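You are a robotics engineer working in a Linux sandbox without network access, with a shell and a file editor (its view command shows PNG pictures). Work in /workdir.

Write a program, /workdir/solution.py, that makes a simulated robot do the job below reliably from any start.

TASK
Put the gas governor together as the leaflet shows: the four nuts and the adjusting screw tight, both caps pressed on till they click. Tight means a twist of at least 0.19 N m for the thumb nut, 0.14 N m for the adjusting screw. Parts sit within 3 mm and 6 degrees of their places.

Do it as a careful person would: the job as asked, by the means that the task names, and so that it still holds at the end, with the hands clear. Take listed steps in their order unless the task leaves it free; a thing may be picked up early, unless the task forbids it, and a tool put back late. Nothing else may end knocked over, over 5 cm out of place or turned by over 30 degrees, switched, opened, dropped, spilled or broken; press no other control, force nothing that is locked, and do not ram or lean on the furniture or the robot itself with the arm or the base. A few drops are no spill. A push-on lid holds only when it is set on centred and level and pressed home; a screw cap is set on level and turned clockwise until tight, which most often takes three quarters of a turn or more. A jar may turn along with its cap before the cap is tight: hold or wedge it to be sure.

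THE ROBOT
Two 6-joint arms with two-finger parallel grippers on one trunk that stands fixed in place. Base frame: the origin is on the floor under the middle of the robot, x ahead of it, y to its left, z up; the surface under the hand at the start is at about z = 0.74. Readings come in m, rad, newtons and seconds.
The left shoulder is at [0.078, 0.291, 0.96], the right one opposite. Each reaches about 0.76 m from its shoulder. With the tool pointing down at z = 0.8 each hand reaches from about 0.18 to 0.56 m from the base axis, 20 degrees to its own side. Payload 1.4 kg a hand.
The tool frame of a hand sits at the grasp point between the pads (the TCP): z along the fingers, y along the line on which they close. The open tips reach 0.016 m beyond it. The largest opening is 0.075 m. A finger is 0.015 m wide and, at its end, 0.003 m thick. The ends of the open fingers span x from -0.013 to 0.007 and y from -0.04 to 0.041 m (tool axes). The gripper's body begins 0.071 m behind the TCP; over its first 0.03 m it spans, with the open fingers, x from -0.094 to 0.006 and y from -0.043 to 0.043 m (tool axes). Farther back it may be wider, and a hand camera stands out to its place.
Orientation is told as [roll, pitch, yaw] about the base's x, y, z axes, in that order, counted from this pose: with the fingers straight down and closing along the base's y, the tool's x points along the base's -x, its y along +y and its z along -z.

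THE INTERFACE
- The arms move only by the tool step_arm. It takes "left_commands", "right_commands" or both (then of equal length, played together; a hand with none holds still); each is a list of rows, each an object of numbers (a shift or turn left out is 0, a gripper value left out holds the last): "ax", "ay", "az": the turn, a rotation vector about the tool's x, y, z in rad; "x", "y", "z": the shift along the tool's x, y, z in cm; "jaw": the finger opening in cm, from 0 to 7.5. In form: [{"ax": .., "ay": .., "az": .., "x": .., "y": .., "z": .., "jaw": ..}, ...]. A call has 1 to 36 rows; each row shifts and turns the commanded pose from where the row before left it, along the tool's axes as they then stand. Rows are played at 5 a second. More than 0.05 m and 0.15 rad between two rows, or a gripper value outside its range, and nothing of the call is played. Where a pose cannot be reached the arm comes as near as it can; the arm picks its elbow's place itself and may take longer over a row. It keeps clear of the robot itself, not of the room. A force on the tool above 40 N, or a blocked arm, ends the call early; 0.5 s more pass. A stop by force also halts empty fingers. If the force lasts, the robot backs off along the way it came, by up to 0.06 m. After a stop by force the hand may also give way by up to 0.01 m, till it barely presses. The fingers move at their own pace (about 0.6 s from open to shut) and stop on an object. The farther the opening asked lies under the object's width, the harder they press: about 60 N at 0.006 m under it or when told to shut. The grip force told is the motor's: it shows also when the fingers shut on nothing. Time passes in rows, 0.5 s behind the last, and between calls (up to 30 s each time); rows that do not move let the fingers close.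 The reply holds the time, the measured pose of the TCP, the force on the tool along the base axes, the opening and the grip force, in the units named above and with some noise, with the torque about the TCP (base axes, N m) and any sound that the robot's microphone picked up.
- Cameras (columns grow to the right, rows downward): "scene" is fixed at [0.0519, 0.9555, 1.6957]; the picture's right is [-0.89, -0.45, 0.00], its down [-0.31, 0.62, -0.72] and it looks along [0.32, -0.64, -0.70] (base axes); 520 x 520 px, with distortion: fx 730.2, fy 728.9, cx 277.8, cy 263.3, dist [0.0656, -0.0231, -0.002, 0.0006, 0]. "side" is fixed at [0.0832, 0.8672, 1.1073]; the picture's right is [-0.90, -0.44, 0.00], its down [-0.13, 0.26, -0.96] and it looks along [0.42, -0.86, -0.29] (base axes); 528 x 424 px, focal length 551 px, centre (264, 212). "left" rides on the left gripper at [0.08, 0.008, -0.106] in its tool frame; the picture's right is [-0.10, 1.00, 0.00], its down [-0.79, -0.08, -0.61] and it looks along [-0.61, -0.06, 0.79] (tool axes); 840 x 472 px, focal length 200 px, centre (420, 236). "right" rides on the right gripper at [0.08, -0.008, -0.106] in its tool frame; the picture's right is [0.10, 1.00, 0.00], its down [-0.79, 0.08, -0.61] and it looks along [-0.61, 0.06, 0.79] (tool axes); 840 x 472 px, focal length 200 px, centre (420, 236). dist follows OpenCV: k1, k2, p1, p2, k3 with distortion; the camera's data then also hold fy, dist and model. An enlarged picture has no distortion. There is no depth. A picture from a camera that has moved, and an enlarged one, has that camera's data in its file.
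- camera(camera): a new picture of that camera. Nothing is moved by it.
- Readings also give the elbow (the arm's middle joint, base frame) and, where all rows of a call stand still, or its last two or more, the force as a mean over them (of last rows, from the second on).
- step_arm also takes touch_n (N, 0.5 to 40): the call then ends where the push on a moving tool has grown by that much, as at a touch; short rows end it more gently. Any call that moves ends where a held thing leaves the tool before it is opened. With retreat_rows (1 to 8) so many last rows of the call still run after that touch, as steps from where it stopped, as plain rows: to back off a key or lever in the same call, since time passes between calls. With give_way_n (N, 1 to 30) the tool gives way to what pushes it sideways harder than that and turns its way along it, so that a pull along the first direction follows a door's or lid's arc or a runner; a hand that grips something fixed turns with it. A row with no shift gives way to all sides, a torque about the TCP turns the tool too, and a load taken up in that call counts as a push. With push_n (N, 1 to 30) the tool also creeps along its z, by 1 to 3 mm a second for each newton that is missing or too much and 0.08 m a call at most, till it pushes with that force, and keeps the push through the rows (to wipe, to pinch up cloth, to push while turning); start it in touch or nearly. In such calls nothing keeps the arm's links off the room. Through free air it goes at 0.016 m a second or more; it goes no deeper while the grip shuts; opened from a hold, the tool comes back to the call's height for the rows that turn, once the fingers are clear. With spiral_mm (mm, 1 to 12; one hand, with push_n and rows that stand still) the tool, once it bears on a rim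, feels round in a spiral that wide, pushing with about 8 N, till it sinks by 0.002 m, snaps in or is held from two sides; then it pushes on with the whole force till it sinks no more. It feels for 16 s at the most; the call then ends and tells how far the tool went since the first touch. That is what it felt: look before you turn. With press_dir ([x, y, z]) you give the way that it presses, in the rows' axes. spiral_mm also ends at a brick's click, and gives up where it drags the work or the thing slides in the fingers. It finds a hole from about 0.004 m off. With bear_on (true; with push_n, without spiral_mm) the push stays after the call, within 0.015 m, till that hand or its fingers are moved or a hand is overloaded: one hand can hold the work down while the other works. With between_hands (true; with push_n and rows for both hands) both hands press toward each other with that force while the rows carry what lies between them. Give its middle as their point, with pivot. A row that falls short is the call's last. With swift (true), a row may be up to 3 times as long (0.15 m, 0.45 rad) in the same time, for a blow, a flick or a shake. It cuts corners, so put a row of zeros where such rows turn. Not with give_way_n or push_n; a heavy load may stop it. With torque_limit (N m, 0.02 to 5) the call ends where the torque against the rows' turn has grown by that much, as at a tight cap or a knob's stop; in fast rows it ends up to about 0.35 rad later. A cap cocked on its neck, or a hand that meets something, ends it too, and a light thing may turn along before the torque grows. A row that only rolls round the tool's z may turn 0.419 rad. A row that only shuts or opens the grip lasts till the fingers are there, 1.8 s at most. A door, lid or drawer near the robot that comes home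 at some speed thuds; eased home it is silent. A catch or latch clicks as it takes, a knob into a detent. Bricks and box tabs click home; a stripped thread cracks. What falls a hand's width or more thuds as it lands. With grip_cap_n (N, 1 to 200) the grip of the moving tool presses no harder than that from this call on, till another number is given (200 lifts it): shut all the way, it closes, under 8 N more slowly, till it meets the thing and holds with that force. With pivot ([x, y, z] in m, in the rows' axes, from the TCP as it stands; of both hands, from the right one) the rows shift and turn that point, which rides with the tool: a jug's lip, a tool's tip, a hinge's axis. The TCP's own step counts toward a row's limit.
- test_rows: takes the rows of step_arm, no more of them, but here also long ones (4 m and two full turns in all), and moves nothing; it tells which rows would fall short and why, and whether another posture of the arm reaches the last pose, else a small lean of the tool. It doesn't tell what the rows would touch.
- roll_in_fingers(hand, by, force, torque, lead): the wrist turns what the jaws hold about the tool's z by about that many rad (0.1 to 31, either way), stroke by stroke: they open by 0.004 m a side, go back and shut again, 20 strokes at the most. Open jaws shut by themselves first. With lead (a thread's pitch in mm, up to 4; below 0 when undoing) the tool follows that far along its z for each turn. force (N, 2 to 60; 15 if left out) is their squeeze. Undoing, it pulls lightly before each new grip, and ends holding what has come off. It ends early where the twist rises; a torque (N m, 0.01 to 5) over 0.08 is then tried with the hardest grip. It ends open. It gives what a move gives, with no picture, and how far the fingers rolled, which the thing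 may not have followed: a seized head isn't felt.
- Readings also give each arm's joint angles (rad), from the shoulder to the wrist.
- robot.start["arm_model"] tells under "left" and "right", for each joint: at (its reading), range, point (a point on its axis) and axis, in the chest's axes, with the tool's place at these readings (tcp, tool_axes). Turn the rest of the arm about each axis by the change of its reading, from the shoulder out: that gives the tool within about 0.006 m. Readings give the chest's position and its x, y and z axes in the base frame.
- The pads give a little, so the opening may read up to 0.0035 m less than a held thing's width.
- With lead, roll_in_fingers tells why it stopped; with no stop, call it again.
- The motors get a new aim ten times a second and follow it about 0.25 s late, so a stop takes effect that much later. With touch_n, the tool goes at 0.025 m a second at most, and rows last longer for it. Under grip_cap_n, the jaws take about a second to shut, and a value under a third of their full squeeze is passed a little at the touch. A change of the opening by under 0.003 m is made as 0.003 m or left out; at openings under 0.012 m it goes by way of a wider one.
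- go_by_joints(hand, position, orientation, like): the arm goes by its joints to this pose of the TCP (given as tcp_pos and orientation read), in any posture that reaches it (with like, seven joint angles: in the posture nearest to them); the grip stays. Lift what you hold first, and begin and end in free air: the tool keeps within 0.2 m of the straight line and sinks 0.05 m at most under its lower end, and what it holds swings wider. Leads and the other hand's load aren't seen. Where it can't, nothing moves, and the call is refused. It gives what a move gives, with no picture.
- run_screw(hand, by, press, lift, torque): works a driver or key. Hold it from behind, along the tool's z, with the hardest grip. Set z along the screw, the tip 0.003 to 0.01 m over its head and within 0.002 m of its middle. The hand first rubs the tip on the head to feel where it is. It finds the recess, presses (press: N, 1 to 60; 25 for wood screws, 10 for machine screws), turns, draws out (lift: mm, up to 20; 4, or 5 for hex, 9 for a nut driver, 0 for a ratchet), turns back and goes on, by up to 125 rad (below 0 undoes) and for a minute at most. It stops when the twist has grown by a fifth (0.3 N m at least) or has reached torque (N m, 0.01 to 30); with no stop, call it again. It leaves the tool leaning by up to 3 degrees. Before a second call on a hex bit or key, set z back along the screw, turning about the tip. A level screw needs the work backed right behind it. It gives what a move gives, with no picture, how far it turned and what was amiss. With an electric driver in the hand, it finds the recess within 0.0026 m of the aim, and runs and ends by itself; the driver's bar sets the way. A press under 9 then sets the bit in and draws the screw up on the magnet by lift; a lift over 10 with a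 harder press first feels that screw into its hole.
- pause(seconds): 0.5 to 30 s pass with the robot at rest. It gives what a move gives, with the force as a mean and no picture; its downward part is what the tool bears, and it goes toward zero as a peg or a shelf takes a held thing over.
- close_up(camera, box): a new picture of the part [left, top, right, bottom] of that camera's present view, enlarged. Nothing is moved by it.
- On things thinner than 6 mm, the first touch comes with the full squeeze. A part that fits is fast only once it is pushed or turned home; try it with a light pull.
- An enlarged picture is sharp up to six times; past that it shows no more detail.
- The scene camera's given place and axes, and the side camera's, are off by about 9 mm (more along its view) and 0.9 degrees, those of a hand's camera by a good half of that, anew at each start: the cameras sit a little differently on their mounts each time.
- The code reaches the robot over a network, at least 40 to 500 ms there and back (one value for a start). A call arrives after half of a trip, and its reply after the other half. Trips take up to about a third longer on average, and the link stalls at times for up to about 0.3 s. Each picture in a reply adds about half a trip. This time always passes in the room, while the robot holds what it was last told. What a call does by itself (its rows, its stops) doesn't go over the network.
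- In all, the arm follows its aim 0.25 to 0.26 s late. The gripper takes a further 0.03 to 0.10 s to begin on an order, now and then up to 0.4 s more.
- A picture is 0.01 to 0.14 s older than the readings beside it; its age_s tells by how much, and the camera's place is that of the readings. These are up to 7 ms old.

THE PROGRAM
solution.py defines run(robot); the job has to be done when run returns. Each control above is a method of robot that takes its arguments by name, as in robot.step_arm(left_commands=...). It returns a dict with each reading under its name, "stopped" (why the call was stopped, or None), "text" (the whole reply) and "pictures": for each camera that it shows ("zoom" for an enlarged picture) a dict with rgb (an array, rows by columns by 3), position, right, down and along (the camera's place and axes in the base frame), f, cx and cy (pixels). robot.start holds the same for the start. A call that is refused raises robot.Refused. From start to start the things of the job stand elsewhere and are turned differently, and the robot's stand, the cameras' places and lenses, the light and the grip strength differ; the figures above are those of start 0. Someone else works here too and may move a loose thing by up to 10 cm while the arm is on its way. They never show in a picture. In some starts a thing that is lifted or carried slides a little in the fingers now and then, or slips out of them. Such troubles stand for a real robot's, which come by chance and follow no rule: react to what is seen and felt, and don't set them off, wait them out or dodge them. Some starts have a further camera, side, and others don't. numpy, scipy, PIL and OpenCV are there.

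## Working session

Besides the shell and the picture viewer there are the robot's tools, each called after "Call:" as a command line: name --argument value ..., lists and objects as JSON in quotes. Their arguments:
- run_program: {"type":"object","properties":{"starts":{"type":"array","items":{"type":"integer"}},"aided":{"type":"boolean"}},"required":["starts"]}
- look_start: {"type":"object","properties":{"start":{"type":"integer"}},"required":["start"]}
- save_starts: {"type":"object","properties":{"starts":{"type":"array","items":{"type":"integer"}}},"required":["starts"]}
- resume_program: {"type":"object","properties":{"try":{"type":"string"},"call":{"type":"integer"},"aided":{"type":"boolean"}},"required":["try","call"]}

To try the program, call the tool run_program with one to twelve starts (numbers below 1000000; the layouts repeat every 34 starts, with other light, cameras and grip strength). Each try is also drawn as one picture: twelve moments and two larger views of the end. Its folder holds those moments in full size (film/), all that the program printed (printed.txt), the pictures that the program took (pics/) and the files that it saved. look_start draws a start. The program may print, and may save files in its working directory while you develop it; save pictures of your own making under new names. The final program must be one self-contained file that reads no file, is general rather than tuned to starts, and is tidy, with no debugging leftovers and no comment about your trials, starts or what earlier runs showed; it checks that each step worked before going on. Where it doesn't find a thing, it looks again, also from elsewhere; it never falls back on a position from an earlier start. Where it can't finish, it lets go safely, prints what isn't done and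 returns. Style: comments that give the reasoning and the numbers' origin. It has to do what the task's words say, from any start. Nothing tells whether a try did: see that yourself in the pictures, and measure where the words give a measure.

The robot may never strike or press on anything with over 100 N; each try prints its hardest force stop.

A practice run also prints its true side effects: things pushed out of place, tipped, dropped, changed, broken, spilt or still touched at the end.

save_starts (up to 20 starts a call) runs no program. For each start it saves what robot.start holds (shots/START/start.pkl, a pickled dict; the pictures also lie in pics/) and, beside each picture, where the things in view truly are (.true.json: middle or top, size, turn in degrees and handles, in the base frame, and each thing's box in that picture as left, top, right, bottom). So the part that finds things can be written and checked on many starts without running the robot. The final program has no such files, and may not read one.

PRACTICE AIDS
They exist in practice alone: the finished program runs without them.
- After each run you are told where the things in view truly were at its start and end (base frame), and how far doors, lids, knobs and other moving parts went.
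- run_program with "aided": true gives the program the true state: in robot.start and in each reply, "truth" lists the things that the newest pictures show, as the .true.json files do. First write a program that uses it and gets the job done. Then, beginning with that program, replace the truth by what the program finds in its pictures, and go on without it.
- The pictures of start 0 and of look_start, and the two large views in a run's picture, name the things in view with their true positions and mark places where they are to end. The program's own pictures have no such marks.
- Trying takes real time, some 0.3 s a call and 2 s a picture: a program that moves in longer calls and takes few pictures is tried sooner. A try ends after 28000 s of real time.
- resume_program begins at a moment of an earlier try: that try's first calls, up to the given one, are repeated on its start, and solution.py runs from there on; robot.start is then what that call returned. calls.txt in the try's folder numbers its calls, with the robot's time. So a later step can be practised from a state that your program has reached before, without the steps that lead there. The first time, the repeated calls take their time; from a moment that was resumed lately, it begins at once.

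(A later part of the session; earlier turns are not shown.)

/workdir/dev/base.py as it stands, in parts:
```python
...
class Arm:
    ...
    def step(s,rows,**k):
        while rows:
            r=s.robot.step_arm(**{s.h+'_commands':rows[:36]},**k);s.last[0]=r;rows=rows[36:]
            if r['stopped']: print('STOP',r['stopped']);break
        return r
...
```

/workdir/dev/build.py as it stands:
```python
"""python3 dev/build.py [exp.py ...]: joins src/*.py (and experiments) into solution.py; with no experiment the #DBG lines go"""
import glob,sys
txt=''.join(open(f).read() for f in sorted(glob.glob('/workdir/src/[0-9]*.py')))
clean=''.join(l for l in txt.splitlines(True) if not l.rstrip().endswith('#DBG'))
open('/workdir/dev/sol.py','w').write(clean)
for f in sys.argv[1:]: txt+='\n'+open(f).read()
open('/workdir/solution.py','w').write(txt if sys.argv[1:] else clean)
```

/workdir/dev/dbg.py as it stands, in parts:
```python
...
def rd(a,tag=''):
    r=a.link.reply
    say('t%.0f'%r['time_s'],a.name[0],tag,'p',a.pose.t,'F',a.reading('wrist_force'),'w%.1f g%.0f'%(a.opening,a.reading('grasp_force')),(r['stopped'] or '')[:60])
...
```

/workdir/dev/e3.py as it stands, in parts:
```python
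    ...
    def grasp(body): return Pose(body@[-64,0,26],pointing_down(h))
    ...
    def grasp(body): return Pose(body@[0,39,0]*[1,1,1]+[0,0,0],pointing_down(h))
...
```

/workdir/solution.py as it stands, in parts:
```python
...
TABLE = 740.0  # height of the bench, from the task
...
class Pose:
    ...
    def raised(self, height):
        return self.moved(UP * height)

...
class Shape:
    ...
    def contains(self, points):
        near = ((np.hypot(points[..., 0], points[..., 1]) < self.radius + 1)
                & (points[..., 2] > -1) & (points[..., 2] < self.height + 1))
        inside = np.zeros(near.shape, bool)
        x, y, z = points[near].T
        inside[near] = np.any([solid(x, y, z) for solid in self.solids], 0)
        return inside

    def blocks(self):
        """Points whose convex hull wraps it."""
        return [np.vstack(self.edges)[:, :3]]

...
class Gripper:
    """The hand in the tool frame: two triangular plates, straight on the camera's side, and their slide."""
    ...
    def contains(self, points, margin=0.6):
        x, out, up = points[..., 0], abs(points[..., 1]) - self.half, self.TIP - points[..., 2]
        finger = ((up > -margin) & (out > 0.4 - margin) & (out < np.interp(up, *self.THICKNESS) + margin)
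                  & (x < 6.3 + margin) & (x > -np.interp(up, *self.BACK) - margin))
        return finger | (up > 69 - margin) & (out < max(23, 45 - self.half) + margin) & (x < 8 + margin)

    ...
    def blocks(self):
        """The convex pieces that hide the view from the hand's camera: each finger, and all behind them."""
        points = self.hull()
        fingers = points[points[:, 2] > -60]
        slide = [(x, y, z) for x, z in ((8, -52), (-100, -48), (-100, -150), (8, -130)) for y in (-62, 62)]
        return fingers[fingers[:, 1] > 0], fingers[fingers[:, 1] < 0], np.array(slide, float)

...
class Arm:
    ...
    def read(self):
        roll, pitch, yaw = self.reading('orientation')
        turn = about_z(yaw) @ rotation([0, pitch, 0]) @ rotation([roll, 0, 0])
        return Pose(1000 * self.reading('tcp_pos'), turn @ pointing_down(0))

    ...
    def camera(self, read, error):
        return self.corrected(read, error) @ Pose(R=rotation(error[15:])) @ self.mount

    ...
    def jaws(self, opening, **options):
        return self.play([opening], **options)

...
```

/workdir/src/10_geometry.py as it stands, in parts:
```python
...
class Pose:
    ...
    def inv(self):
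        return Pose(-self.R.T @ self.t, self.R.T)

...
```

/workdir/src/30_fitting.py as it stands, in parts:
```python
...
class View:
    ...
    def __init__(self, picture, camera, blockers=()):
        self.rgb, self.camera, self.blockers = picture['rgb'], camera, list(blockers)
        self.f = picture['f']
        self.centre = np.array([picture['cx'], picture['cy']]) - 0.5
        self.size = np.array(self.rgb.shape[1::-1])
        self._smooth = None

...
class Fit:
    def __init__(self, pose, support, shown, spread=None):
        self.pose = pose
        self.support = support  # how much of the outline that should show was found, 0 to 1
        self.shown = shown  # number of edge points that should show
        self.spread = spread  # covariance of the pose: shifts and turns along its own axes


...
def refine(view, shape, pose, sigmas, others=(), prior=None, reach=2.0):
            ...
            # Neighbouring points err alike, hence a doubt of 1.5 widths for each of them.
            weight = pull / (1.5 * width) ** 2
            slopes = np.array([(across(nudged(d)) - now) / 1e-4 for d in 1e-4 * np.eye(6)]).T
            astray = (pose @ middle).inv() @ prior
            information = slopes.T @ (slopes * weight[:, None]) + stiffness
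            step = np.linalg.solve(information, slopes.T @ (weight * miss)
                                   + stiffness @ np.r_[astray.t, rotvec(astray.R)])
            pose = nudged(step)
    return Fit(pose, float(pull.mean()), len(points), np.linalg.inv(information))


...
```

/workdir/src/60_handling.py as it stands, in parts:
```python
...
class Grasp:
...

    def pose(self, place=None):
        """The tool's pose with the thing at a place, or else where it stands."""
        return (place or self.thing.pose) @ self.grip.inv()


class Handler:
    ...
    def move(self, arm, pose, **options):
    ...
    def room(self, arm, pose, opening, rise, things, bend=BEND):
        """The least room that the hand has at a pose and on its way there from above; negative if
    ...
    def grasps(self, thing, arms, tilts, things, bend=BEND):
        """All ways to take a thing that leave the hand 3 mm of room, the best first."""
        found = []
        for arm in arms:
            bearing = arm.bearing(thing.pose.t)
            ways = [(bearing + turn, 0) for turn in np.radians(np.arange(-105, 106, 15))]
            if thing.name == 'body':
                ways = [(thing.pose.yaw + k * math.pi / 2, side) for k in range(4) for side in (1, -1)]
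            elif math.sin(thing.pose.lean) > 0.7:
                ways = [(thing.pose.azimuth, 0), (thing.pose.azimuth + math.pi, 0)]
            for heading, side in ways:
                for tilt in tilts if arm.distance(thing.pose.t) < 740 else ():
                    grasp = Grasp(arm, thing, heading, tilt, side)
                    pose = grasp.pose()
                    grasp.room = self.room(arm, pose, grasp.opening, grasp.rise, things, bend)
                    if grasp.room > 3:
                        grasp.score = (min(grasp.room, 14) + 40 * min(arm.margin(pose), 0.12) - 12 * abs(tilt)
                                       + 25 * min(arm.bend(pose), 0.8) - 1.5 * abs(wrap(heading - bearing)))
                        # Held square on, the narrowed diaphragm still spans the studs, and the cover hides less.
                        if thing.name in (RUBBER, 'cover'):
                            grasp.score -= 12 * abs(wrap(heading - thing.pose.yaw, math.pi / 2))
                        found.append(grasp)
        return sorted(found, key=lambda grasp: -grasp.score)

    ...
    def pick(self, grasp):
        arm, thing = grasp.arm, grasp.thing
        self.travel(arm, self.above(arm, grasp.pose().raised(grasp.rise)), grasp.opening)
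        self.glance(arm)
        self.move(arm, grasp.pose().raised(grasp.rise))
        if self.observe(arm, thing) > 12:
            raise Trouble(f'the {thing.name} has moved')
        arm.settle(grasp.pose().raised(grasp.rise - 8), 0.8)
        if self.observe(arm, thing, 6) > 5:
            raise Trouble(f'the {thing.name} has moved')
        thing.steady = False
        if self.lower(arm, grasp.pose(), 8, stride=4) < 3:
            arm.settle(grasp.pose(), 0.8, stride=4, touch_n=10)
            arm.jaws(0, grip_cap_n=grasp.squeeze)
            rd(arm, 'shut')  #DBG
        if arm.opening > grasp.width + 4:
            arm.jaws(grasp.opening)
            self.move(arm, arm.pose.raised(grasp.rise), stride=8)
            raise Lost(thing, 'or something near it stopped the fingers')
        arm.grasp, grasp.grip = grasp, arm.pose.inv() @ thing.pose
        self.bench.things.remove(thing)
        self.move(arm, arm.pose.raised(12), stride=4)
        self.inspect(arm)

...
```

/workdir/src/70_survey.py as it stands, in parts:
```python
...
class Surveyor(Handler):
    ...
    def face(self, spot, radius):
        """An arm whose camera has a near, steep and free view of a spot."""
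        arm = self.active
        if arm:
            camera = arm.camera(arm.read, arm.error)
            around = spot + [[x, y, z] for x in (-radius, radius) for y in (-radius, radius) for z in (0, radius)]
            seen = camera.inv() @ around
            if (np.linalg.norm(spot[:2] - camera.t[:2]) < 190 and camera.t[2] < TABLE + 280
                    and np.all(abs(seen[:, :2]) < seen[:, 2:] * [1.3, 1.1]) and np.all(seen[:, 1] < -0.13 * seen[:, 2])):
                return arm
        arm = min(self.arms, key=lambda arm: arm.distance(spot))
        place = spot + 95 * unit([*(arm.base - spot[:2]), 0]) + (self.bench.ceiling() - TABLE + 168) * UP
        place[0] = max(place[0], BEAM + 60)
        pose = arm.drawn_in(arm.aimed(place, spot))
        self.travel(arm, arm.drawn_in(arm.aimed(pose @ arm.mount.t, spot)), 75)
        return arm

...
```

```bash
cd /workdir; python3 - <<'EOF'
p='src/60_handling.py';s=open(p).read()
old='''    def pose(self, place=None):
        """The tool's pose'''
new='''    def fouls(self):
        """Whether the fingers would shut on a wider part of a toppled thing, such as the spindle's disc."""
        edges = self.grip @ self.thing.shape.blocks()[0]
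        return self.thing.toppled and Gripper(self.width + 7).contains(edges, 2.0).any()

'''+old
assert old in s
s=s.replace(old,new)
old="                    if grasp.room > 3:\n"
assert old in s
s=s.replace(old,"                    if grasp.room > 3 and not grasp.fouls():\n")
old='''            arm.jaws(grasp.opening)
            self.move(arm, arm.pose.raised(grasp.rise), stride=8)
'''
new='''            arm.jaws(min(arm.opening + 8, 75) if arm.opening < grasp.opening - 0.5 else grasp.opening)
            self.move(arm, arm.pose.raised(grasp.rise), stride=8)
'''
assert old in s
s=s.replace(old,new);open(p,'w').write(s)
EOF
python3 dev/build.py; awk 'length>120{print FILENAME":"FNR": "length": "$0}' solution.py; python3 -m pyflakes solution.py 2>/dev/null; cd dev; (python3 q9.py 0 > /tmp/q0.txt &  python3 q9.py 1 > /tmp/q1.txt; wait); tail -n1 /tmp/q0.txt /tmp/q1.txt; grep -oh "valve[^|]*" /tmp/q?.txt; grep -oh "[^|]*BAD[^|]*" /tmp/q?.txt
```

```text
solution.py:1461: 121:                     and np.all(abs(seen[:, :2]) < seen[:, 2:] * [1.3, 1.1]) and np.all(seen[:, 1] < -0.13 * seen[:, 2])):
solution.py:1586: 124:             run = run + [heading] if self.room(arm, pose, step.width + 8, step.entry - step.rest + 10, things) > 3.5 else []
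==> /tmp/q0.txt <==
40 0

==> /tmp/q1.txt <==
44 2
valve sp105:valL*105 valL-31*27 valL ok 0s 
valve sp105:valL*105 valL-31*27 valL ok 0s 
valve sp105:valR46*28 valL ok 0s 
valve sp105:valL12*105 valL-31*28 valL ok 0s 
valve sp105:valR46*28 valR ok 0s 
 spring90: BAD d230 0s 
9 filter r90: BAD d552 0s 
```

```bash
cd /workdir; python3 - <<'EOF'
p='src/60_handling.py';s=open(p).read()
old='''            rd(arm, 'shut')  #DBG
        if arm.opening > grasp.width + 4:
            arm.jaws(min(arm.opening + 8, 75) if arm.opening < grasp.opening - 0.5 else grasp.opening)
'''
new='''            rd(arm, 'shut')  #DBG
            if arm.opening > grasp.width + 4:
                arm.jaws(min(arm.opening + 8, 75))
        if arm.opening > grasp.width + 4:
'''
assert old in s
s=s.replace(old,new);open(p,'w').write(s)
p='src/70_survey.py';s=open(p).read()
old='''            if (np.linalg.norm(spot[:2] - camera.t[:2]) < 190 and camera.t[2] < TABLE + 280
                    and np.all(abs(seen[:, :2]) < seen[:, 2:] * [1.3, 1.1]) and np.all(seen[:, 1] < -0.13 * seen[:, 2])):
                return arm
'''
new='''            # In the picture's upper half, as the fingers fill the lower one.
            shown = np.all(abs(seen[:, :2]) < seen[:, 2:] * [1.3, 1.1]) and np.all(seen[:, 1] < -0.13 * seen[:, 2])
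            if shown and np.linalg.norm(spot[:2] - camera.t[:2]) < 190 and camera.t[2] < TABLE + 280:
                return arm
'''
assert old in s
s=s.replace(old,new);open(p,'w').write(s)
p='src/80_assembly.py';s=open(p).read()
old='''            run = run + [heading] if self.room(arm, pose, step.width + 8, step.entry - step.rest + 10, things) > 3.5 else []
'''
new='''            room = self.room(arm, pose, step.width + 8, step.entry - step.rest + 10, things)
            run = run + [heading] if room > 3.5 else []
'''
assert old in s
s=s.replace(old,new);open(p,'w').write(s)
EOF
head -c 1500 solution.py; ls src; cat dev/build.py; python3 dev/build.py dev/dbg.py dev/main.py
```

```text
import math
from contextlib import contextmanager

import cv2
import numpy as np
from scipy import ndimage
from scipy.optimize import least_squares

# Lengths are in mm and angles in rad throughout; the robot's m and cm are converted in Arm.
TABLE = 740.0  # height of the bench, from the task
UP = np.array([0.0, 0.0, 1.0])


class Trouble(Exception):
    """A step did not work out."""


# ---------------------------------------------------------------- rigid motions

def rotation(vector):
    return cv2.Rodrigues(np.asarray(vector, float))[0]


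def rotvec(matrix):
    """Rotation vector of a matrix; OpenCV's own rounds small turns off to zero."""
    axis = 0.5 * np.array([matrix[2, 1] - matrix[1, 2], matrix[0, 2] - matrix[2, 0], matrix[1, 0] - matrix[0, 1]])
    sine, cosine = np.linalg.norm(axis), 0.5 * (np.trace(matrix) - 1)
    if cosine < -0.9:
        return cv2.Rodrigues(np.ascontiguousarray(matrix))[0].ravel()
    return axis * (math.atan2(sine, cosine) / sine if sine > 1e-9 else 1.0)


def about_z(angle):
    return rotation([0, 0, angle])


def unit(v):
    v = np.asarray(v, float)
    return v / (np.linalg.norm(v, axis=-1, keepdims=True) + 1e-12)


def turn_onto(a, b):
    """The shortest turn that takes the direction a to b."""
    axis = np.cross(a, b)
    return rotation(unit(axis) * math.atan2(np.linalg.norm(axis), np.dot(a, b)))


def wrap(angle, period=2 * math.pi):
    return (angle + period / 2) % period - period / 2


def orthonormal(matrix):
    u, _, v =10_geometry.py
20_shapes.py
30_fitting.py
40_arm.py
50_bench.py
60_handling.py
70_survey.py
80_assembly.py
"""python3 dev/build.py [exp.py ...]: joins src/*.py (and experiments) into solution.py; with no experiment the #DBG lines go"""
import glob,sys
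txt=''.join(open(f).read() for f in sorted(glob.glob('/workdir/src/[0-9]*.py')))
clean=''.join(l for l in txt.splitlines(True) if not l.rstrip().endswith('#DBG'))
open('/workdir/dev/sol.py','w').write(clean)
for f in sys.argv[1:]: txt+='\n'+open(f).read()
open('/workdir/solution.py','w').write(txt if sys.argv[1:] else clean)
```

```bash
cd /workdir; python3 - <<'EOF'
import ast,re
s=open('dev/sol.py').read();t=ast.parse(s)
names=[n.name for n in ast.walk(t) if isinstance(n,(ast.FunctionDef,ast.ClassDef))]+[x.id for n in t.body if isinstance(n,ast.Assign) for x in ast.walk(n.targets[0]) if isinstance(x,ast.Name)]
attrs={n.attr for n in ast.walk(t) if isinstance(n,ast.Attribute) and isinstance(n.ctx,ast.Store)}
loads={n.attr for n in ast.walk(t) if isinstance(n,ast.Attribute) and isinstance(n.ctx,ast.Load)}|{n.id for n in ast.walk(t) if isinstance(n,ast.Name) and isinstance(n.ctx,ast.Load)}
print([n for n in names if n not in loads and not n.startswith('__')],attrs-loads)
EOF
grep -n "spread" src/*.py
```

```text
['turn_onto'] set()
src/30_fitting.py:101:    def __init__(self, pose, support, shown, spread=None):
src/30_fitting.py:105:        self.spread = spread  # covariance of the pose: shifts and turns along its own axes
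```

```bash
cd /workdir; python3 - <<'EOF'
p='src/10_geometry.py';s=open(p).read()
old=s[s.index("def turn_onto"):s.index("def wrap")]
s=s.replace(old,'')
doc='''"""Puts the gas governor together as its leaflet shows.

The arms' readings are some degrees off and the fits leave under a millimetre, so everything is done by
sight: outlines of the parts are fitted to the pictures of the hands' cameras. The program

1. finds the body, and calibrates both arms by looking at it from several sides;
2. maps the bench and finds the other parts;
3. moves the body, if need be, to where the hands can turn all four nuts;
4. fetches each part in turn, measures it in the fingers and the governor under it, sets it in, and checks it
   by sight, height, twist or click.

A part that was moved, has slipped or has toppled is looked for and taken again.
"""
'''
s=doc+s;open(p,'w').write(s)
p='src/30_fitting.py';s=open(p).read()
s=s.replace("def __init__(self, pose, support, shown, spread=None):","def __init__(self, pose, support, shown):")
s=s.replace("        self.spread = spread  # covariance of the pose: shifts and turns along its own axes\n","")
s=s.replace("return Fit(pose, float(pull.mean()), len(points), np.linalg.inv(information))","return Fit(pose, float(pull.mean()), len(points))")
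open(p,'w').write(s)
EOF
grep -n "spread\|turn_onto" src/*.py dev/dbg.py; python3 dev/build.py dev/dbg.py dev/main.py; python3 -c "import ast;ast.parse(open('solution.py').read())"; rm -rf /tmp/src_058; cp -r src /tmp/src_058
```

```text
(no output)
```

Call:
run_program --starts '[102,104,106,108,111,114,117,118,119,120,121,139]' --aided true

```text
start 102: the program ran to its end; ended at 2332 s after 1594 calls; force stops 0; side effects: none; picture: runs/058_start102/film.png
truly, at the start (base frame, m): governor body middle [0.5, 0.113, 0.775], turned -97.0 degrees; filter ring middle [0.297, 0.059, 0.756], turned 43.0 degrees; valve spindle middle [0.408, 0.408, 0.762], turned 124.0 degrees; diaphragm middle [0.504, 0.297, 0.75], turned 113.0 degrees; spring middle [0.367, 0.097, 0.759], turned -91.0 degrees; spring button middle [0.373, 0.141, 0.747], turned -89.0 degrees; governor cover middle [0.47, -0.093, 0.775], turned -90.0 degrees; thumb nut middle [0.613, 0.149, 0.746], turned 26.0 degrees; thumb nut middle [0.446, -0.003, 0.746], turned 119.0 degrees; thumb nut middle [0.546, -0.19, 0.746], turned 40.0 degrees; thumb nut middle [0.622, 0.092, 0.746], turned 66.0 degrees; adjusting screw middle [0.351, -0.039, 0.752], turned 51.0 degrees; dust cap middle [0.37, -0.223, 0.753], turned -128.0 degrees; test point cap middle [0.483, 0.474, 0.749], turned 118.0 degrees
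truly, at the end (base frame, m): governor body middle [0.362, 0.282, 0.775], turned 86.0 degrees; filter ring middle [0.362, 0.283, 0.768], turned 83.0 degrees; valve spindle middle [0.362, 0.283, 0.774], turned 100.0 degrees; diaphragm middle [0.362, 0.283, 0.796], turned 176.0 degrees; spring middle [0.362, 0.283, 0.819], turned -32.0 degrees; spring button middle [0.361, 0.282, 0.84], turned -67.0 degrees; governor cover middle [0.362, 0.283, 0.823], turned -94.0 degrees; thumb nut middle [0.398, 0.241, 0.801], turned 122.0 degrees; thumb nut middle [0.326, 0.324, 0.8], turned -41.0 degrees; thumb nut middle [0.546, -0.19, 0.746], turned 40.0 degrees; thumb nut middle [0.622, 0.092, 0.746], turned 66.0 degrees; adjusting screw middle [0.351, -0.039, 0.752], turned 51.0 degrees; dust cap middle [0.37, -0.223, 0.753], turned -128.0 degrees; test point cap middle [0.483, 0.474, 0.749], turned 118.0 degrees; swirl disc middle [0.445, 0.72, 0.791], turned -90.0 degrees; swirl disc rest middle [0.445, 0.72, 0.745], turned -90.0 degrees

start 104: the program ran to its end; ended at 415 s after 243 calls; force stops 0; side effects: none; picture: runs/058_start104/film.png
truly, at the start (base frame, m): governor body middle [0.487, 0.187, 0.775], turned -75.0 degrees; filter ring middle [0.258, 0.111, 0.756], turned -16.0 degrees; valve spindle middle [0.381, 0.211, 0.762], turned -169.0 degrees; diaphragm middle [0.518, 0.366, 0.75], turned 58.0 degrees; spring middle [0.418, 0.311, 0.759], turned 38.0 degrees; spring button middle [0.472, 0.488, 0.747], turned -24.0 degrees; governor cover middle [0.494, 0.004, 0.775], turned 39.0 degrees; thumb nut middle [0.305, -0.092, 0.746], turned -124.0 degrees; thumb nut middle [0.292, 0.398, 0.746], turned -112.0 degrees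; thumb nut middle [0.293, 0.249, 0.746], turned -174.0 degrees; thumb nut middle [0.371, -0.036, 0.746], turned -164.0 degrees; adjusting screw middle [0.397, -0.221, 0.752], turned 154.0 degrees; dust cap middle [0.408, -0.148, 0.753], turned -19.0 degrees; test point cap middle [0.401, 0.504, 0.749], turned 107.0 degrees
truly, at the end (base frame, m): governor body middle [0.314, 0.053, 0.775], turned -89.0 degrees; filter ring middle [0.23, 0.039, 0.756], turned -19.0 degrees; valve spindle middle [0.381, 0.211, 0.762], turned -169.0 degrees; diaphragm middle [0.518, 0.366, 0.75], turned 58.0 degrees; spring middle [0.418, 0.311, 0.759], turned 38.0 degrees; spring button middle [0.472, 0.488, 0.747], turned -24.0 degrees; governor cover middle [0.494, 0.004, 0.775], turned 39.0 degrees; thumb nut middle [0.305, -0.092, 0.746], turned -124.0 degrees; thumb nut middle [0.292, 0.398, 0.746], turned -112.0 degrees; thumb nut middle [0.293, 0.249, 0.746], turned -174.0 degrees; thumb nut middle [0.371, -0.036, 0.746], turned -164.0 degrees; adjusting screw middle [0.397, -0.221, 0.752], turned 154.0 degrees; dust cap middle [0.408, -0.148, 0.753], turned -19.0 degrees; test point cap middle [0.401, 0.504, 0.749], turned 107.0 degrees; swirl disc middle [0.395, 0.82, 0.791], turned -90.0 degrees

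start 106: the program ran to its end; ended at 1807 s after 1334 calls; force stops 0; side effects: none; picture: runs/058_start106/film.png
truly, at the start (base frame, m): governor body middle [0.441, 0.26, 0.775], turned -91.0 degrees; filter ring middle [0.55, 0.288, 0.756], turned -154.0 degrees; valve spindle middle [0.55, 0.473, 0.762], turned -130.0 degrees; diaphragm middle [0.292, 0.179, 0.75], turned 156.0 degrees; spring middle [0.358, 0.445, 0.759], turned -105.0 degrees; spring button middle [0.25, 0.312, 0.747], turned -68.0 degrees; governor cover middle [0.594, 0.103, 0.775], turned -84.0 degrees; thumb nut middle [0.621, 0.208, 0.746], turned -51.0 degrees; thumb nut middle [0.43, -0.071, 0.746], turned 168.0 degrees; thumb nut middle [0.56, -0.151, 0.746], turned 110.0 degrees; thumb nut middle [0.476, 0.021, 0.746], turned 31.0 degrees; adjusting screw middle [0.616, -0.054, 0.752], turned 38.0 degrees; dust cap middle [0.431, 0.127, 0.753], turned 125.0 degrees; test point cap middle [0.38, 0.38, 0.749], turned -104.0 degrees; governor leaflet middle [0.776, 0.307, 0.873], turned -93.0 degrees
truly, at the end (base frame, m): governor body middle [0.441, 0.261, 0.775], turned -92.0 degrees; filter ring middle [0.44, 0.261, 0.768], turned -69.0 degrees; valve spindle middle [0.441, 0.261, 0.774], turned -158.0 degrees; diaphragm middle [0.441, 0.261, 0.796], turned -93.0 degrees; spring middle [0.441, 0.262, 0.819], turned -140.0 degrees; spring button middle [0.441, 0.262, 0.84], turned -4.0 degrees; governor cover middle [0.44, 0.262, 0.823], turned -92.0 degrees; thumb nut middle [0.482, 0.299, 0.8], turned 5.0 degrees; thumb nut middle [0.404, 0.302, 0.8], turned 14.0 degrees; thumb nut middle [0.4, 0.224, 0.8], turned 47.0 degrees; thumb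 nut middle [0.478, 0.221, 0.8], turned 88.0 degrees; adjusting screw middle [0.44, 0.262, 0.861], turned 111.0 degrees; dust cap middle [0.44, 0.262, 0.864], turned 144.0 degrees; test point cap middle [0.438, 0.197, 0.792], turned 148.0 degrees

start 108: the program ran to its end; ended at 2007 s after 1419 calls; force stops 0; side effects: none; picture: runs/058_start108/film.png
truly, at the start (base frame, m): governor body middle [0.506, 0.139, 0.775], turned 8.0 degrees; filter ring middle [0.563, 0.264, 0.756], turned 160.0 degrees; valve spindle middle [0.536, 0.339, 0.762], turned 54.0 degrees; diaphragm middle [0.352, 0.22, 0.75], turned -12.0 degrees; spring middle [0.438, 0.38, 0.759], turned 162.0 degrees; spring button middle [0.471, 0.308, 0.747], turned 57.0 degrees; governor cover middle [0.498, -0.145, 0.775], turned 80.0 degrees; thumb nut middle [0.625, 0.065, 0.746], turned 18.0 degrees; thumb nut middle [0.569, -0.263, 0.746], turned 119.0 degrees; thumb nut middle [0.404, -0.038, 0.746], turned -108.0 degrees; thumb nut middle [0.538, 0.023, 0.746], turned -43.0 degrees; adjusting screw middle [0.656, -0.066, 0.752], turned -123.0 degrees; dust cap middle [0.484, -0.317, 0.753], turned 2.0 degrees; test point cap middle [0.642, 0.021, 0.749], turned -160.0 degrees; swirl disc middle [0.495, 0.72, 0.791], turned -90.0 degrees; swirl disc rest middle [0.495, 0.72, 0.745], turned -90.0 degrees
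truly, at the end (base frame, m): governor body middle [0.349, -0.012, 0.775], turned 0.0 degrees; filter ring middle [0.349, -0.011, 0.768], turned -142.0 degrees; valve spindle middle [0.349, -0.012, 0.774], turned 72.0 degrees; diaphragm middle [0.349, -0.012, 0.796], turned 0.0 degrees; spring middle [0.349, -0.012, 0.819], turned 99.0 degrees; spring button middle [0.349, -0.013, 0.84], turned 5.0 degrees; governor cover middle [0.349, -0.012, 0.823], turned 90.0 degrees; thumb nut middle [0.388, -0.051, 0.8], turned -180.0 degrees; thumb nut middle [0.31, 0.027, 0.8], turned -58.0 degrees; thumb nut middle [0.388, 0.027, 0.8], turned -88.0 degrees; thumb nut middle [0.31, -0.051, 0.8], turned -170.0 degrees; adjusting screw middle [0.349, -0.012, 0.861], turned -100.0 degrees; dust cap middle [0.349, -0.012, 0.864], turned 50.0 degrees; test point cap middle [0.412, -0.012, 0.793], turned -130.0 degrees; swirl disc middle [0.495, 0.72, 0.791], turned -90.0 degrees; swirl disc rest middle [0.495, 0.72, 0.745], turned -90.0 degrees

start 111: the program ran to its end; ended at 2373 s after 1401 calls; force stops 0; side effects: none; picture: runs/058_start111/film.png
truly, at the start (base frame, m): governor body middle [0.471, 0.348, 0.775], turned 3.0 degrees; filter ring middle [0.612, 0.287, 0.756], turned 141.0 degrees; valve spindle middle [0.386, 0.446, 0.762], turned 79.0 degrees; diaphragm middle [0.34, 0.046, 0.75], turned -68.0 degrees; spring middle [0.616, 0.205, 0.759], turned -43.0 degrees; spring button middle [0.583, 0.07, 0.747], turned 103.0 degrees; governor cover middle [0.482, 0.078, 0.775], turned 180.0 degrees; thumb nut middle [0.568, -0.129, 0.746], turned -102.0 degrees; thumb nut middle [0.528, 0.213, 0.746], turned -131.0 degrees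; thumb nut middle [0.372, -0.169, 0.746], turned -120.0 degrees; thumb nut middle [0.485, -0.027, 0.746], turned 70.0 degrees; adjusting screw middle [0.272, -0.132, 0.752], turned -165.0 degrees; dust cap middle [0.441, -0.192, 0.753], turned -95.0 degrees; test point cap middle [0.338, 0.2, 0.749], turned -167.0 degrees
truly, at the end (base frame, m): governor body middle [0.315, 0.052, 0.775], turned -91.0 degrees; filter ring middle [0.316, 0.053, 0.768], turned 94.0 degrees; valve spindle middle [0.315, 0.053, 0.774], turned 7.0 degrees; diaphragm middle [0.315, 0.053, 0.796], turned -1.0 degrees; spring middle [0.315, 0.053, 0.819], turned -82.0 degrees; spring button middle [0.315, 0.052, 0.84], turned 93.0 degrees; governor cover middle [0.315, 0.052, 0.823], turned -90.0 degrees; thumb nut middle [0.276, 0.014, 0.8], turned -105.0 degrees; thumb nut middle [0.355, 0.091, 0.8], turned -54.0 degrees; thumb nut middle [0.354, 0.013, 0.8], turned -171.0 degrees; thumb nut middle [0.277, 0.092, 0.8], turned -170.0 degrees; adjusting screw middle [0.315, 0.052, 0.861], turned -164.0 degrees; dust cap middle [0.315, 0.052, 0.865], turned -56.0 degrees; test point cap middle [0.314, -0.012, 0.792], turned 121.0 degrees; swirl disc middle [0.445, 0.77, 0.791], turned -90.0 degrees; swirl disc rest middle [0.445, 0.77, 0.745], turned -90.0 degrees

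start 114: the program ran to its end; ended at 1862 s after 1749 calls; force stops 0; side effects: none; picture: runs/058_start114/film.png
truly, at the start (base frame, m): governor body middle [0.656, 0.026, 0.775], turned -71.0 degrees; filter ring middle [0.474, 0.124, 0.756], turned 72.0 degrees; valve spindle middle [0.577, 0.228, 0.762], turned -171.0 degrees; diaphragm middle [0.341, 0.329, 0.75], turned -129.0 degrees; spring middle [0.338, 0.103, 0.759], turned -164.0 degrees; spring button middle [0.515, 0.297, 0.747], turned -172.0 degrees; governor cover middle [0.405, -0.046, 0.775], turned 111.0 degrees; thumb nut middle [0.45, 0.265, 0.746], turned -46.0 degrees; thumb nut middle [0.303, 0.037, 0.746], turned -55.0 degrees; thumb nut middle [0.484, -0.14, 0.746], turned -119.0 degrees; thumb nut middle [0.575, -0.071, 0.746], turned -49.0 degrees; adjusting screw middle [0.663, -0.168, 0.752], turned -19.0 degrees; dust cap middle [0.598, -0.145, 0.753], turned 148.0 degrees; test point cap middle [0.223, 0.21, 0.749], turned -58.0 degrees; swirl disc middle [0.053, 0.506, 0.791], turned -45.0 degrees; parts bin middle [0.41, 0.608, 0.8], turned -49.0 degrees
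truly, at the end (base frame, m): governor body middle [0.38, -0.06, 0.775], turned -25.0 degrees; filter ring middle [0.381, -0.061, 0.768], turned -41.0 degrees; valve spindle middle [0.381, -0.06, 0.774], turned 55.0 degrees; diaphragm middle [0.441, 0.073, 0.75], turned -122.0 degrees; spring middle [0.338, 0.103, 0.759], turned -164.0 degrees; spring button middle [0.515, 0.297, 0.747], turned -172.0 degrees; governor cover middle [0.593, -0.256, 0.775], turned 95.0 degrees; thumb nut middle [0.45, 0.265, 0.746], turned -46.0 degrees; thumb nut middle [0.262, 0.069, 0.746], turned -104.0 degrees; thumb nut middle [0.484, -0.14, 0.746], turned -119.0 degrees; thumb nut middle [0.575, -0.071, 0.746], turned -49.0 degrees; adjusting screw middle [0.663, -0.168, 0.752], turned -19.0 degrees; dust cap middle [0.598, -0.145, 0.753], turned 148.0 degrees; test point cap middle [0.223, 0.21, 0.749], turned -58.0 degrees; swirl disc middle [0.053, 0.506, 0.791], turned -45.0 degrees; parts bin middle [0.41, 0.608, 0.8], turned -49.0 degrees

start 117: the program ran to its end; ended at 2427 s after 1450 calls; force stops 0; side effects: none; picture: runs/058_start117/film.png
truly, at the start (base frame, m): governor body middle [0.541, -0.294, 0.775], turned 48.0 degrees; filter ring middle [0.252, 0.094, 0.756], turned -121.0 degrees; valve spindle middle [0.266, 0.232, 0.762], turned 8.0 degrees; diaphragm middle [0.482, 0.195, 0.75], turned 25.0 degrees; spring middle [0.41, 0.306, 0.759], turned 60.0 degrees; spring button middle [0.612, 0.275, 0.747], turned -156.0 degrees; governor cover middle [0.482, -0.018, 0.775], turned -71.0 degrees; thumb nut middle [0.353, 0.04, 0.746], turned -68.0 degrees; thumb nut middle [0.416, -0.175, 0.746], turned -74.0 degrees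; thumb nut middle [0.384, -0.293, 0.746], turned -77.0 degrees; thumb nut middle [0.271, -0.072, 0.746], turned 47.0 degrees; adjusting screw middle [0.43, -0.121, 0.752], turned -139.0 degrees; dust cap middle [0.592, -0.075, 0.753], turned -7.0 degrees; test point cap middle [0.567, 0.355, 0.749], turned 83.0 degrees; swirl disc middle [0.445, 0.67, 0.791], turned -90.0 degrees; swirl disc rest middle [0.445, 0.67, 0.745], turned -90.0 degrees
truly, at the end (base frame, m): governor body middle [0.361, 0.001, 0.775], turned -8.0 degrees; filter ring middle [0.361, 0.002, 0.768], turned -166.0 degrees; valve spindle middle [0.361, 0.002, 0.774], turned 13.0 degrees; diaphragm middle [0.361, 0.001, 0.796], turned 82.0 degrees; spring middle [0.361, 0.001, 0.819], turned 1.0 degrees; spring button middle [0.361, 0.001, 0.84], turned 148.0 degrees; governor cover middle [0.361, 0.001, 0.823], turned 82.0 degrees; thumb nut middle [0.405, 0.034, 0.8], turned 51.0 degrees; thumb nut middle [0.394, -0.043, 0.8], turned -130.0 degrees; thumb nut middle [0.328, 0.045, 0.8], turned -8.0 degrees; thumb nut middle [0.317, -0.032, 0.8], turned -39.0 degrees; adjusting screw middle [0.361, 0.001, 0.861], turned -120.0 degrees; dust cap middle [0.361, 0.001, 0.865], turned 30.0 degrees; test point cap middle [0.424, -0.008, 0.792], turned 17.0 degrees; swirl disc middle [0.445, 0.67, 0.791], turned -90.0 degrees; swirl disc rest middle [0.445, 0.67, 0.745], turned -90.0 degrees

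start 118: the program ran to its end; ended at 2270 s after 1425 calls; force stops 0; side effects: none; picture: runs/058_start118/film.png
truly, at the start (base frame, m): governor body middle [0.575, -0.03, 0.775], turned 170.0 degrees; filter ring middle [0.553, 0.184, 0.756], turned -93.0 degrees; valve spindle middle [0.441, 0.169, 0.762], turned 67.0 degrees; diaphragm middle [0.378, 0.008, 0.75], turned -94.0 degrees; spring middle [0.653, 0.077, 0.759], turned -59.0 degrees; spring button middle [0.585, 0.083, 0.747], turned 172.0 degrees; governor cover middle [0.536, -0.213, 0.775], turned 96.0 degrees; thumb nut middle [0.323, -0.197, 0.746], turned -53.0 degrees; thumb nut middle [0.397, -0.144, 0.746], turned -145.0 degrees; thumb nut middle [0.409, -0.089, 0.746], turned -137.0 degrees; thumb nut middle [0.337, -0.147, 0.746], turned -154.0 degrees; adjusting screw middle [0.617, -0.298, 0.752], turned -89.0 degrees; dust cap middle [0.448, -0.38, 0.753], turned -30.0 degrees; test point cap middle [0.525, 0.136, 0.749], turned -160.0 degrees; swirl disc middle [0.495, 0.62, 0.791], turned -90.0 degrees; swirl disc rest middle [0.495, 0.62, 0.745], turned -90.0 degrees
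truly, at the end (base frame, m): governor body middle [0.443, -0.237, 0.775], turned 8.0 degrees; filter ring middle [0.443, -0.238, 0.768], turned -168.0 degrees; valve spindle middle [0.443, -0.237, 0.774], turned 21.0 degrees; diaphragm middle [0.443, -0.237, 0.796], turned -82.0 degrees; spring middle [0.443, -0.237, 0.819], turned -117.0 degrees; spring button middle [0.443, -0.237, 0.84], turned 116.0 degrees; governor cover middle [0.443, -0.238, 0.823], turned 98.0 degrees; thumb nut middle [0.476, -0.193, 0.8], turned -85.0 degrees; thumb nut middle [0.399, -0.204, 0.8], turned -115.0 degrees; thumb nut middle [0.487, -0.27, 0.8], turned 118.0 degrees; thumb nut middle [0.41, -0.281, 0.8], turned 52.0 degrees; adjusting screw middle [0.443, -0.238, 0.861], turned -90.0 degrees; dust cap middle [0.443, -0.238, 0.864], turned -6.0 degrees; test point cap middle [0.506, -0.228, 0.792], turned 143.0 degrees; swirl disc middle [0.495, 0.62, 0.791], turned -90.0 degrees; swirl disc rest middle [0.495, 0.62, 0.745], turned -90.0 degrees

start 119: the program ran to its end; ended at 2379 s after 1453 calls; force stops 0; side effects: none; picture: runs/058_start119/film.png
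truly, at the start (base frame, m): governor body middle [0.533, 0.063, 0.775], turned -85.0 degrees; filter ring middle [0.555, -0.126, 0.756], turned 29.0 degrees; valve spindle middle [0.578, 0.345, 0.762], turned -180.0 degrees; diaphragm middle [0.324, 0.138, 0.75], turned -65.0 degrees; spring middle [0.576, 0.201, 0.759], turned -127.0 degrees; spring button middle [0.429, -0.001, 0.747], turned -71.0 degrees; governor cover middle [0.499, -0.305, 0.775], turned -3.0 degrees; thumb nut middle [0.592, -0.336, 0.746], turned 178.0 degrees; thumb nut middle [0.261, -0.004, 0.746], turned 177.0 degrees; thumb nut middle [0.441, -0.103, 0.746], turned -54.0 degrees; thumb nut middle [0.432, -0.171, 0.746], turned 122.0 degrees; adjusting screw middle [0.361, -0.12, 0.752], turned -151.0 degrees; dust cap middle [0.312, -0.227, 0.753], turned 56.0 degrees; test point cap middle [0.345, 0.254, 0.749], turned -61.0 degrees
truly, at the end (base frame, m): governor body middle [0.346, -0.014, 0.775], turned -2.0 degrees; filter ring middle [0.346, -0.013, 0.768], turned 40.0 degrees; valve spindle middle [0.345, -0.014, 0.774], turned 126.0 degrees; diaphragm middle [0.345, -0.014, 0.796], turned -1.0 degrees; spring middle [0.345, -0.014, 0.819], turned 177.0 degrees; spring button middle [0.346, -0.014, 0.84], turned -68.0 degrees; governor cover middle [0.346, -0.014, 0.823], turned 88.0 degrees; thumb nut middle [0.384, -0.054, 0.8], turned 117.0 degrees; thumb nut middle [0.386, 0.023, 0.8], turned -132.0 degrees; thumb nut middle [0.306, -0.052, 0.8], turned -113.0 degrees; thumb nut middle [0.308, 0.026, 0.8], turned -173.0 degrees; adjusting screw middle [0.346, -0.014, 0.861], turned -104.0 degrees; dust cap middle [0.346, -0.014, 0.865], turned 89.0 degrees; test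 point cap middle [0.41, -0.016, 0.792], turned 136.0 degrees; swirl disc middle [0.445, 0.67, 0.791], turned -90.0 degrees; swirl disc rest middle [0.445, 0.67, 0.745], turned -90.0 degrees

start 120: the program ran to its end; ended at 2104 s after 1435 calls; force stops 0; side effects: none; picture: runs/058_start120/film.png
truly, at the start (base frame, m): governor body middle [0.513, 0.154, 0.775], turned -91.0 degrees; filter ring middle [0.409, 0.045, 0.756], turned 26.0 degrees; valve spindle middle [0.305, 0.518, 0.762], turned 162.0 degrees; diaphragm middle [0.535, 0.431, 0.75], turned 174.0 degrees; spring middle [0.384, 0.22, 0.759], turned 121.0 degrees; spring button middle [0.511, 0.297, 0.747], turned 149.0 degrees; governor cover middle [0.317, 0.351, 0.775], turned 144.0 degrees; thumb nut middle [0.27, -0.031, 0.746], turned -161.0 degrees; thumb nut middle [0.545, -0.029, 0.746], turned 113.0 degrees; thumb nut middle [0.613, 0.118, 0.746], turned 72.0 degrees; thumb nut middle [0.416, -0.042, 0.746], turned 147.0 degrees; adjusting screw middle [0.394, -0.131, 0.752], turned -76.0 degrees; dust cap middle [0.506, -0.207, 0.753], turned 87.0 degrees; test point cap middle [0.377, 0.468, 0.749], turned 122.0 degrees
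truly, at the end (base frame, m): governor body middle [0.315, 0.055, 0.775], turned -91.0 degrees; filter ring middle [0.314, 0.056, 0.768], turned 16.0 degrees; valve spindle middle [0.315, 0.055, 0.774], turned 74.0 degrees; diaphragm middle [0.315, 0.055, 0.796], turned -91.0 degrees; spring middle [0.315, 0.055, 0.819], turned 89.0 degrees; spring button middle [0.315, 0.055, 0.84], turned 105.0 degrees; governor cover middle [0.315, 0.055, 0.823], turned 89.0 degrees; thumb nut middle [0.353, 0.016, 0.8], turned 176.0 degrees; thumb nut middle [0.275, 0.017, 0.8], turned 85.0 degrees; thumb nut middle [0.354, 0.094, 0.8], turned 87.0 degrees; thumb nut middle [0.276, 0.095, 0.8], turned 175.0 degrees; adjusting screw middle [0.315, 0.055, 0.861], turned -45.0 degrees; dust cap middle [0.315, 0.055, 0.865], turned 177.0 degrees; test point cap middle [0.314, -0.009, 0.792], turned 5.0 degrees

start 121: the program ran to its end; ended at 2168 s after 1573 calls; force stops 0; side effects: none; picture: runs/058_start121/film.png
truly, at the start (base frame, m): governor body middle [0.498, -0.071, 0.775], turned 92.0 degrees; filter ring middle [0.41, 0.135, 0.756], turned 173.0 degrees; valve spindle middle [0.582, -0.14, 0.762], turned 102.0 degrees; diaphragm middle [0.409, 0.302, 0.75], turned -11.0 degrees; spring middle [0.51, 0.121, 0.759], turned -91.0 degrees; spring button middle [0.631, 0.212, 0.747], turned -115.0 degrees; governor cover middle [0.335, -0.287, 0.775], turned -81.0 degrees; thumb nut middle [0.556, -0.253, 0.746], turned 144.0 degrees; thumb nut middle [0.346, 0.014, 0.746], turned -176.0 degrees; thumb nut middle [0.643, -0.348, 0.746], turned -92.0 degrees; thumb nut middle [0.518, -0.201, 0.746], turned -99.0 degrees; adjusting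 screw middle [0.405, -0.144, 0.752], turned -10.0 degrees; dust cap middle [0.546, -0.375, 0.753], turned 133.0 degrees; test point cap middle [0.542, 0.18, 0.749], turned -87.0 degrees; swirl disc middle [0.495, 0.62, 0.791], turned -90.0 degrees; swirl disc rest middle [0.495, 0.62, 0.745], turned -90.0 degrees
truly, at the end (base frame, m): governor body middle [0.357, -0.009, 0.775], turned 89.0 degrees; filter ring middle [0.356, -0.009, 0.768], turned 151.0 degrees; valve spindle middle [0.356, -0.009, 0.774], turned 131.0 degrees; diaphragm middle [0.357, -0.009, 0.796], turned -1.0 degrees; spring middle [0.356, -0.009, 0.819], turned -11.0 degrees; spring button middle [0.356, -0.009, 0.84], turned -153.0 degrees; governor cover middle [0.356, -0.009, 0.823], turned -1.0 degrees; thumb nut middle [0.317, -0.047, 0.8], turned 35.0 degrees; thumb nut middle [0.318, 0.031, 0.8], turned -111.0 degrees; thumb nut middle [0.396, 0.03, 0.8], turned 65.0 degrees; thumb nut middle [0.395, -0.048, 0.8], turned 110.0 degrees; adjusting screw middle [0.356, -0.009, 0.861], turned -9.0 degrees; dust cap middle [0.356, -0.009, 0.865], turned 84.0 degrees; test point cap middle [0.357, 0.055, 0.792], turned 63.0 degrees; swirl disc middle [0.495, 0.62, 0.791], turned -90.0 degrees; swirl disc rest middle [0.495, 0.62, 0.745], turned -90.0 degrees

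start 139: the program ran to its end; ended at 2125 s after 1410 calls; force stops 0; side effects: none; picture: runs/058_start139/film.png
truly, at the start (base frame, m): governor body middle [0.286, 0.168, 0.775], turned -34.0 degrees; filter ring middle [0.269, 0.288, 0.756], turned -76.0 degrees; valve spindle middle [0.391, 0.477, 0.762], turned -64.0 degrees; diaphragm middle [0.535, 0.479, 0.75], turned -93.0 degrees; spring middle [0.409, 0.367, 0.759], turned 169.0 degrees; spring button middle [0.241, 0.422, 0.747], turned 63.0 degrees; governor cover middle [0.477, 0.014, 0.775], turned -76.0 degrees; thumb nut middle [0.348, -0.048, 0.746], turned -141.0 degrees; thumb nut middle [0.252, 0.028, 0.746], turned -143.0 degrees; thumb nut middle [0.385, 0.019, 0.746], turned 170.0 degrees; thumb nut middle [0.516, 0.191, 0.746], turned 91.0 degrees; adjusting screw middle [0.288, -0.164, 0.752], turned -101.0 degrees; dust cap middle [0.461, -0.099, 0.753], turned -160.0 degrees; test point cap middle [0.465, 0.348, 0.749], turned 155.0 degrees; governor leaflet middle [0.697, 0.181, 0.873], turned -88.0 degrees
truly, at the end (base frame, m): governor body middle [0.341, 0.172, 0.775], turned -27.0 degrees; filter ring middle [0.341, 0.172, 0.768], turned -41.0 degrees; valve spindle middle [0.341, 0.172, 0.774], turned -122.0 degrees; diaphragm middle [0.341, 0.172, 0.796], turned -27.0 degrees; spring middle [0.341, 0.172, 0.819], turned 130.0 degrees; spring button middle [0.342, 0.172, 0.84], turned -45.0 degrees; governor cover middle [0.342, 0.172, 0.823], turned 63.0 degrees; thumb nut middle [0.289, 0.155, 0.8], turned -53.0 degrees; thumb nut middle [0.394, 0.189, 0.8], turned -92.0 degrees; thumb nut middle [0.325, 0.225, 0.8], turned -82.0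 degrees; thumb nut middle [0.358, 0.12, 0.8], turned 101.0 degrees; adjusting screw middle [0.342, 0.172, 0.861], turned -21.0 degrees; dust cap middle [0.342, 0.172, 0.864], turned -120.0 degrees; test point cap middle [0.398, 0.143, 0.792], turned 121.0 degrees
```

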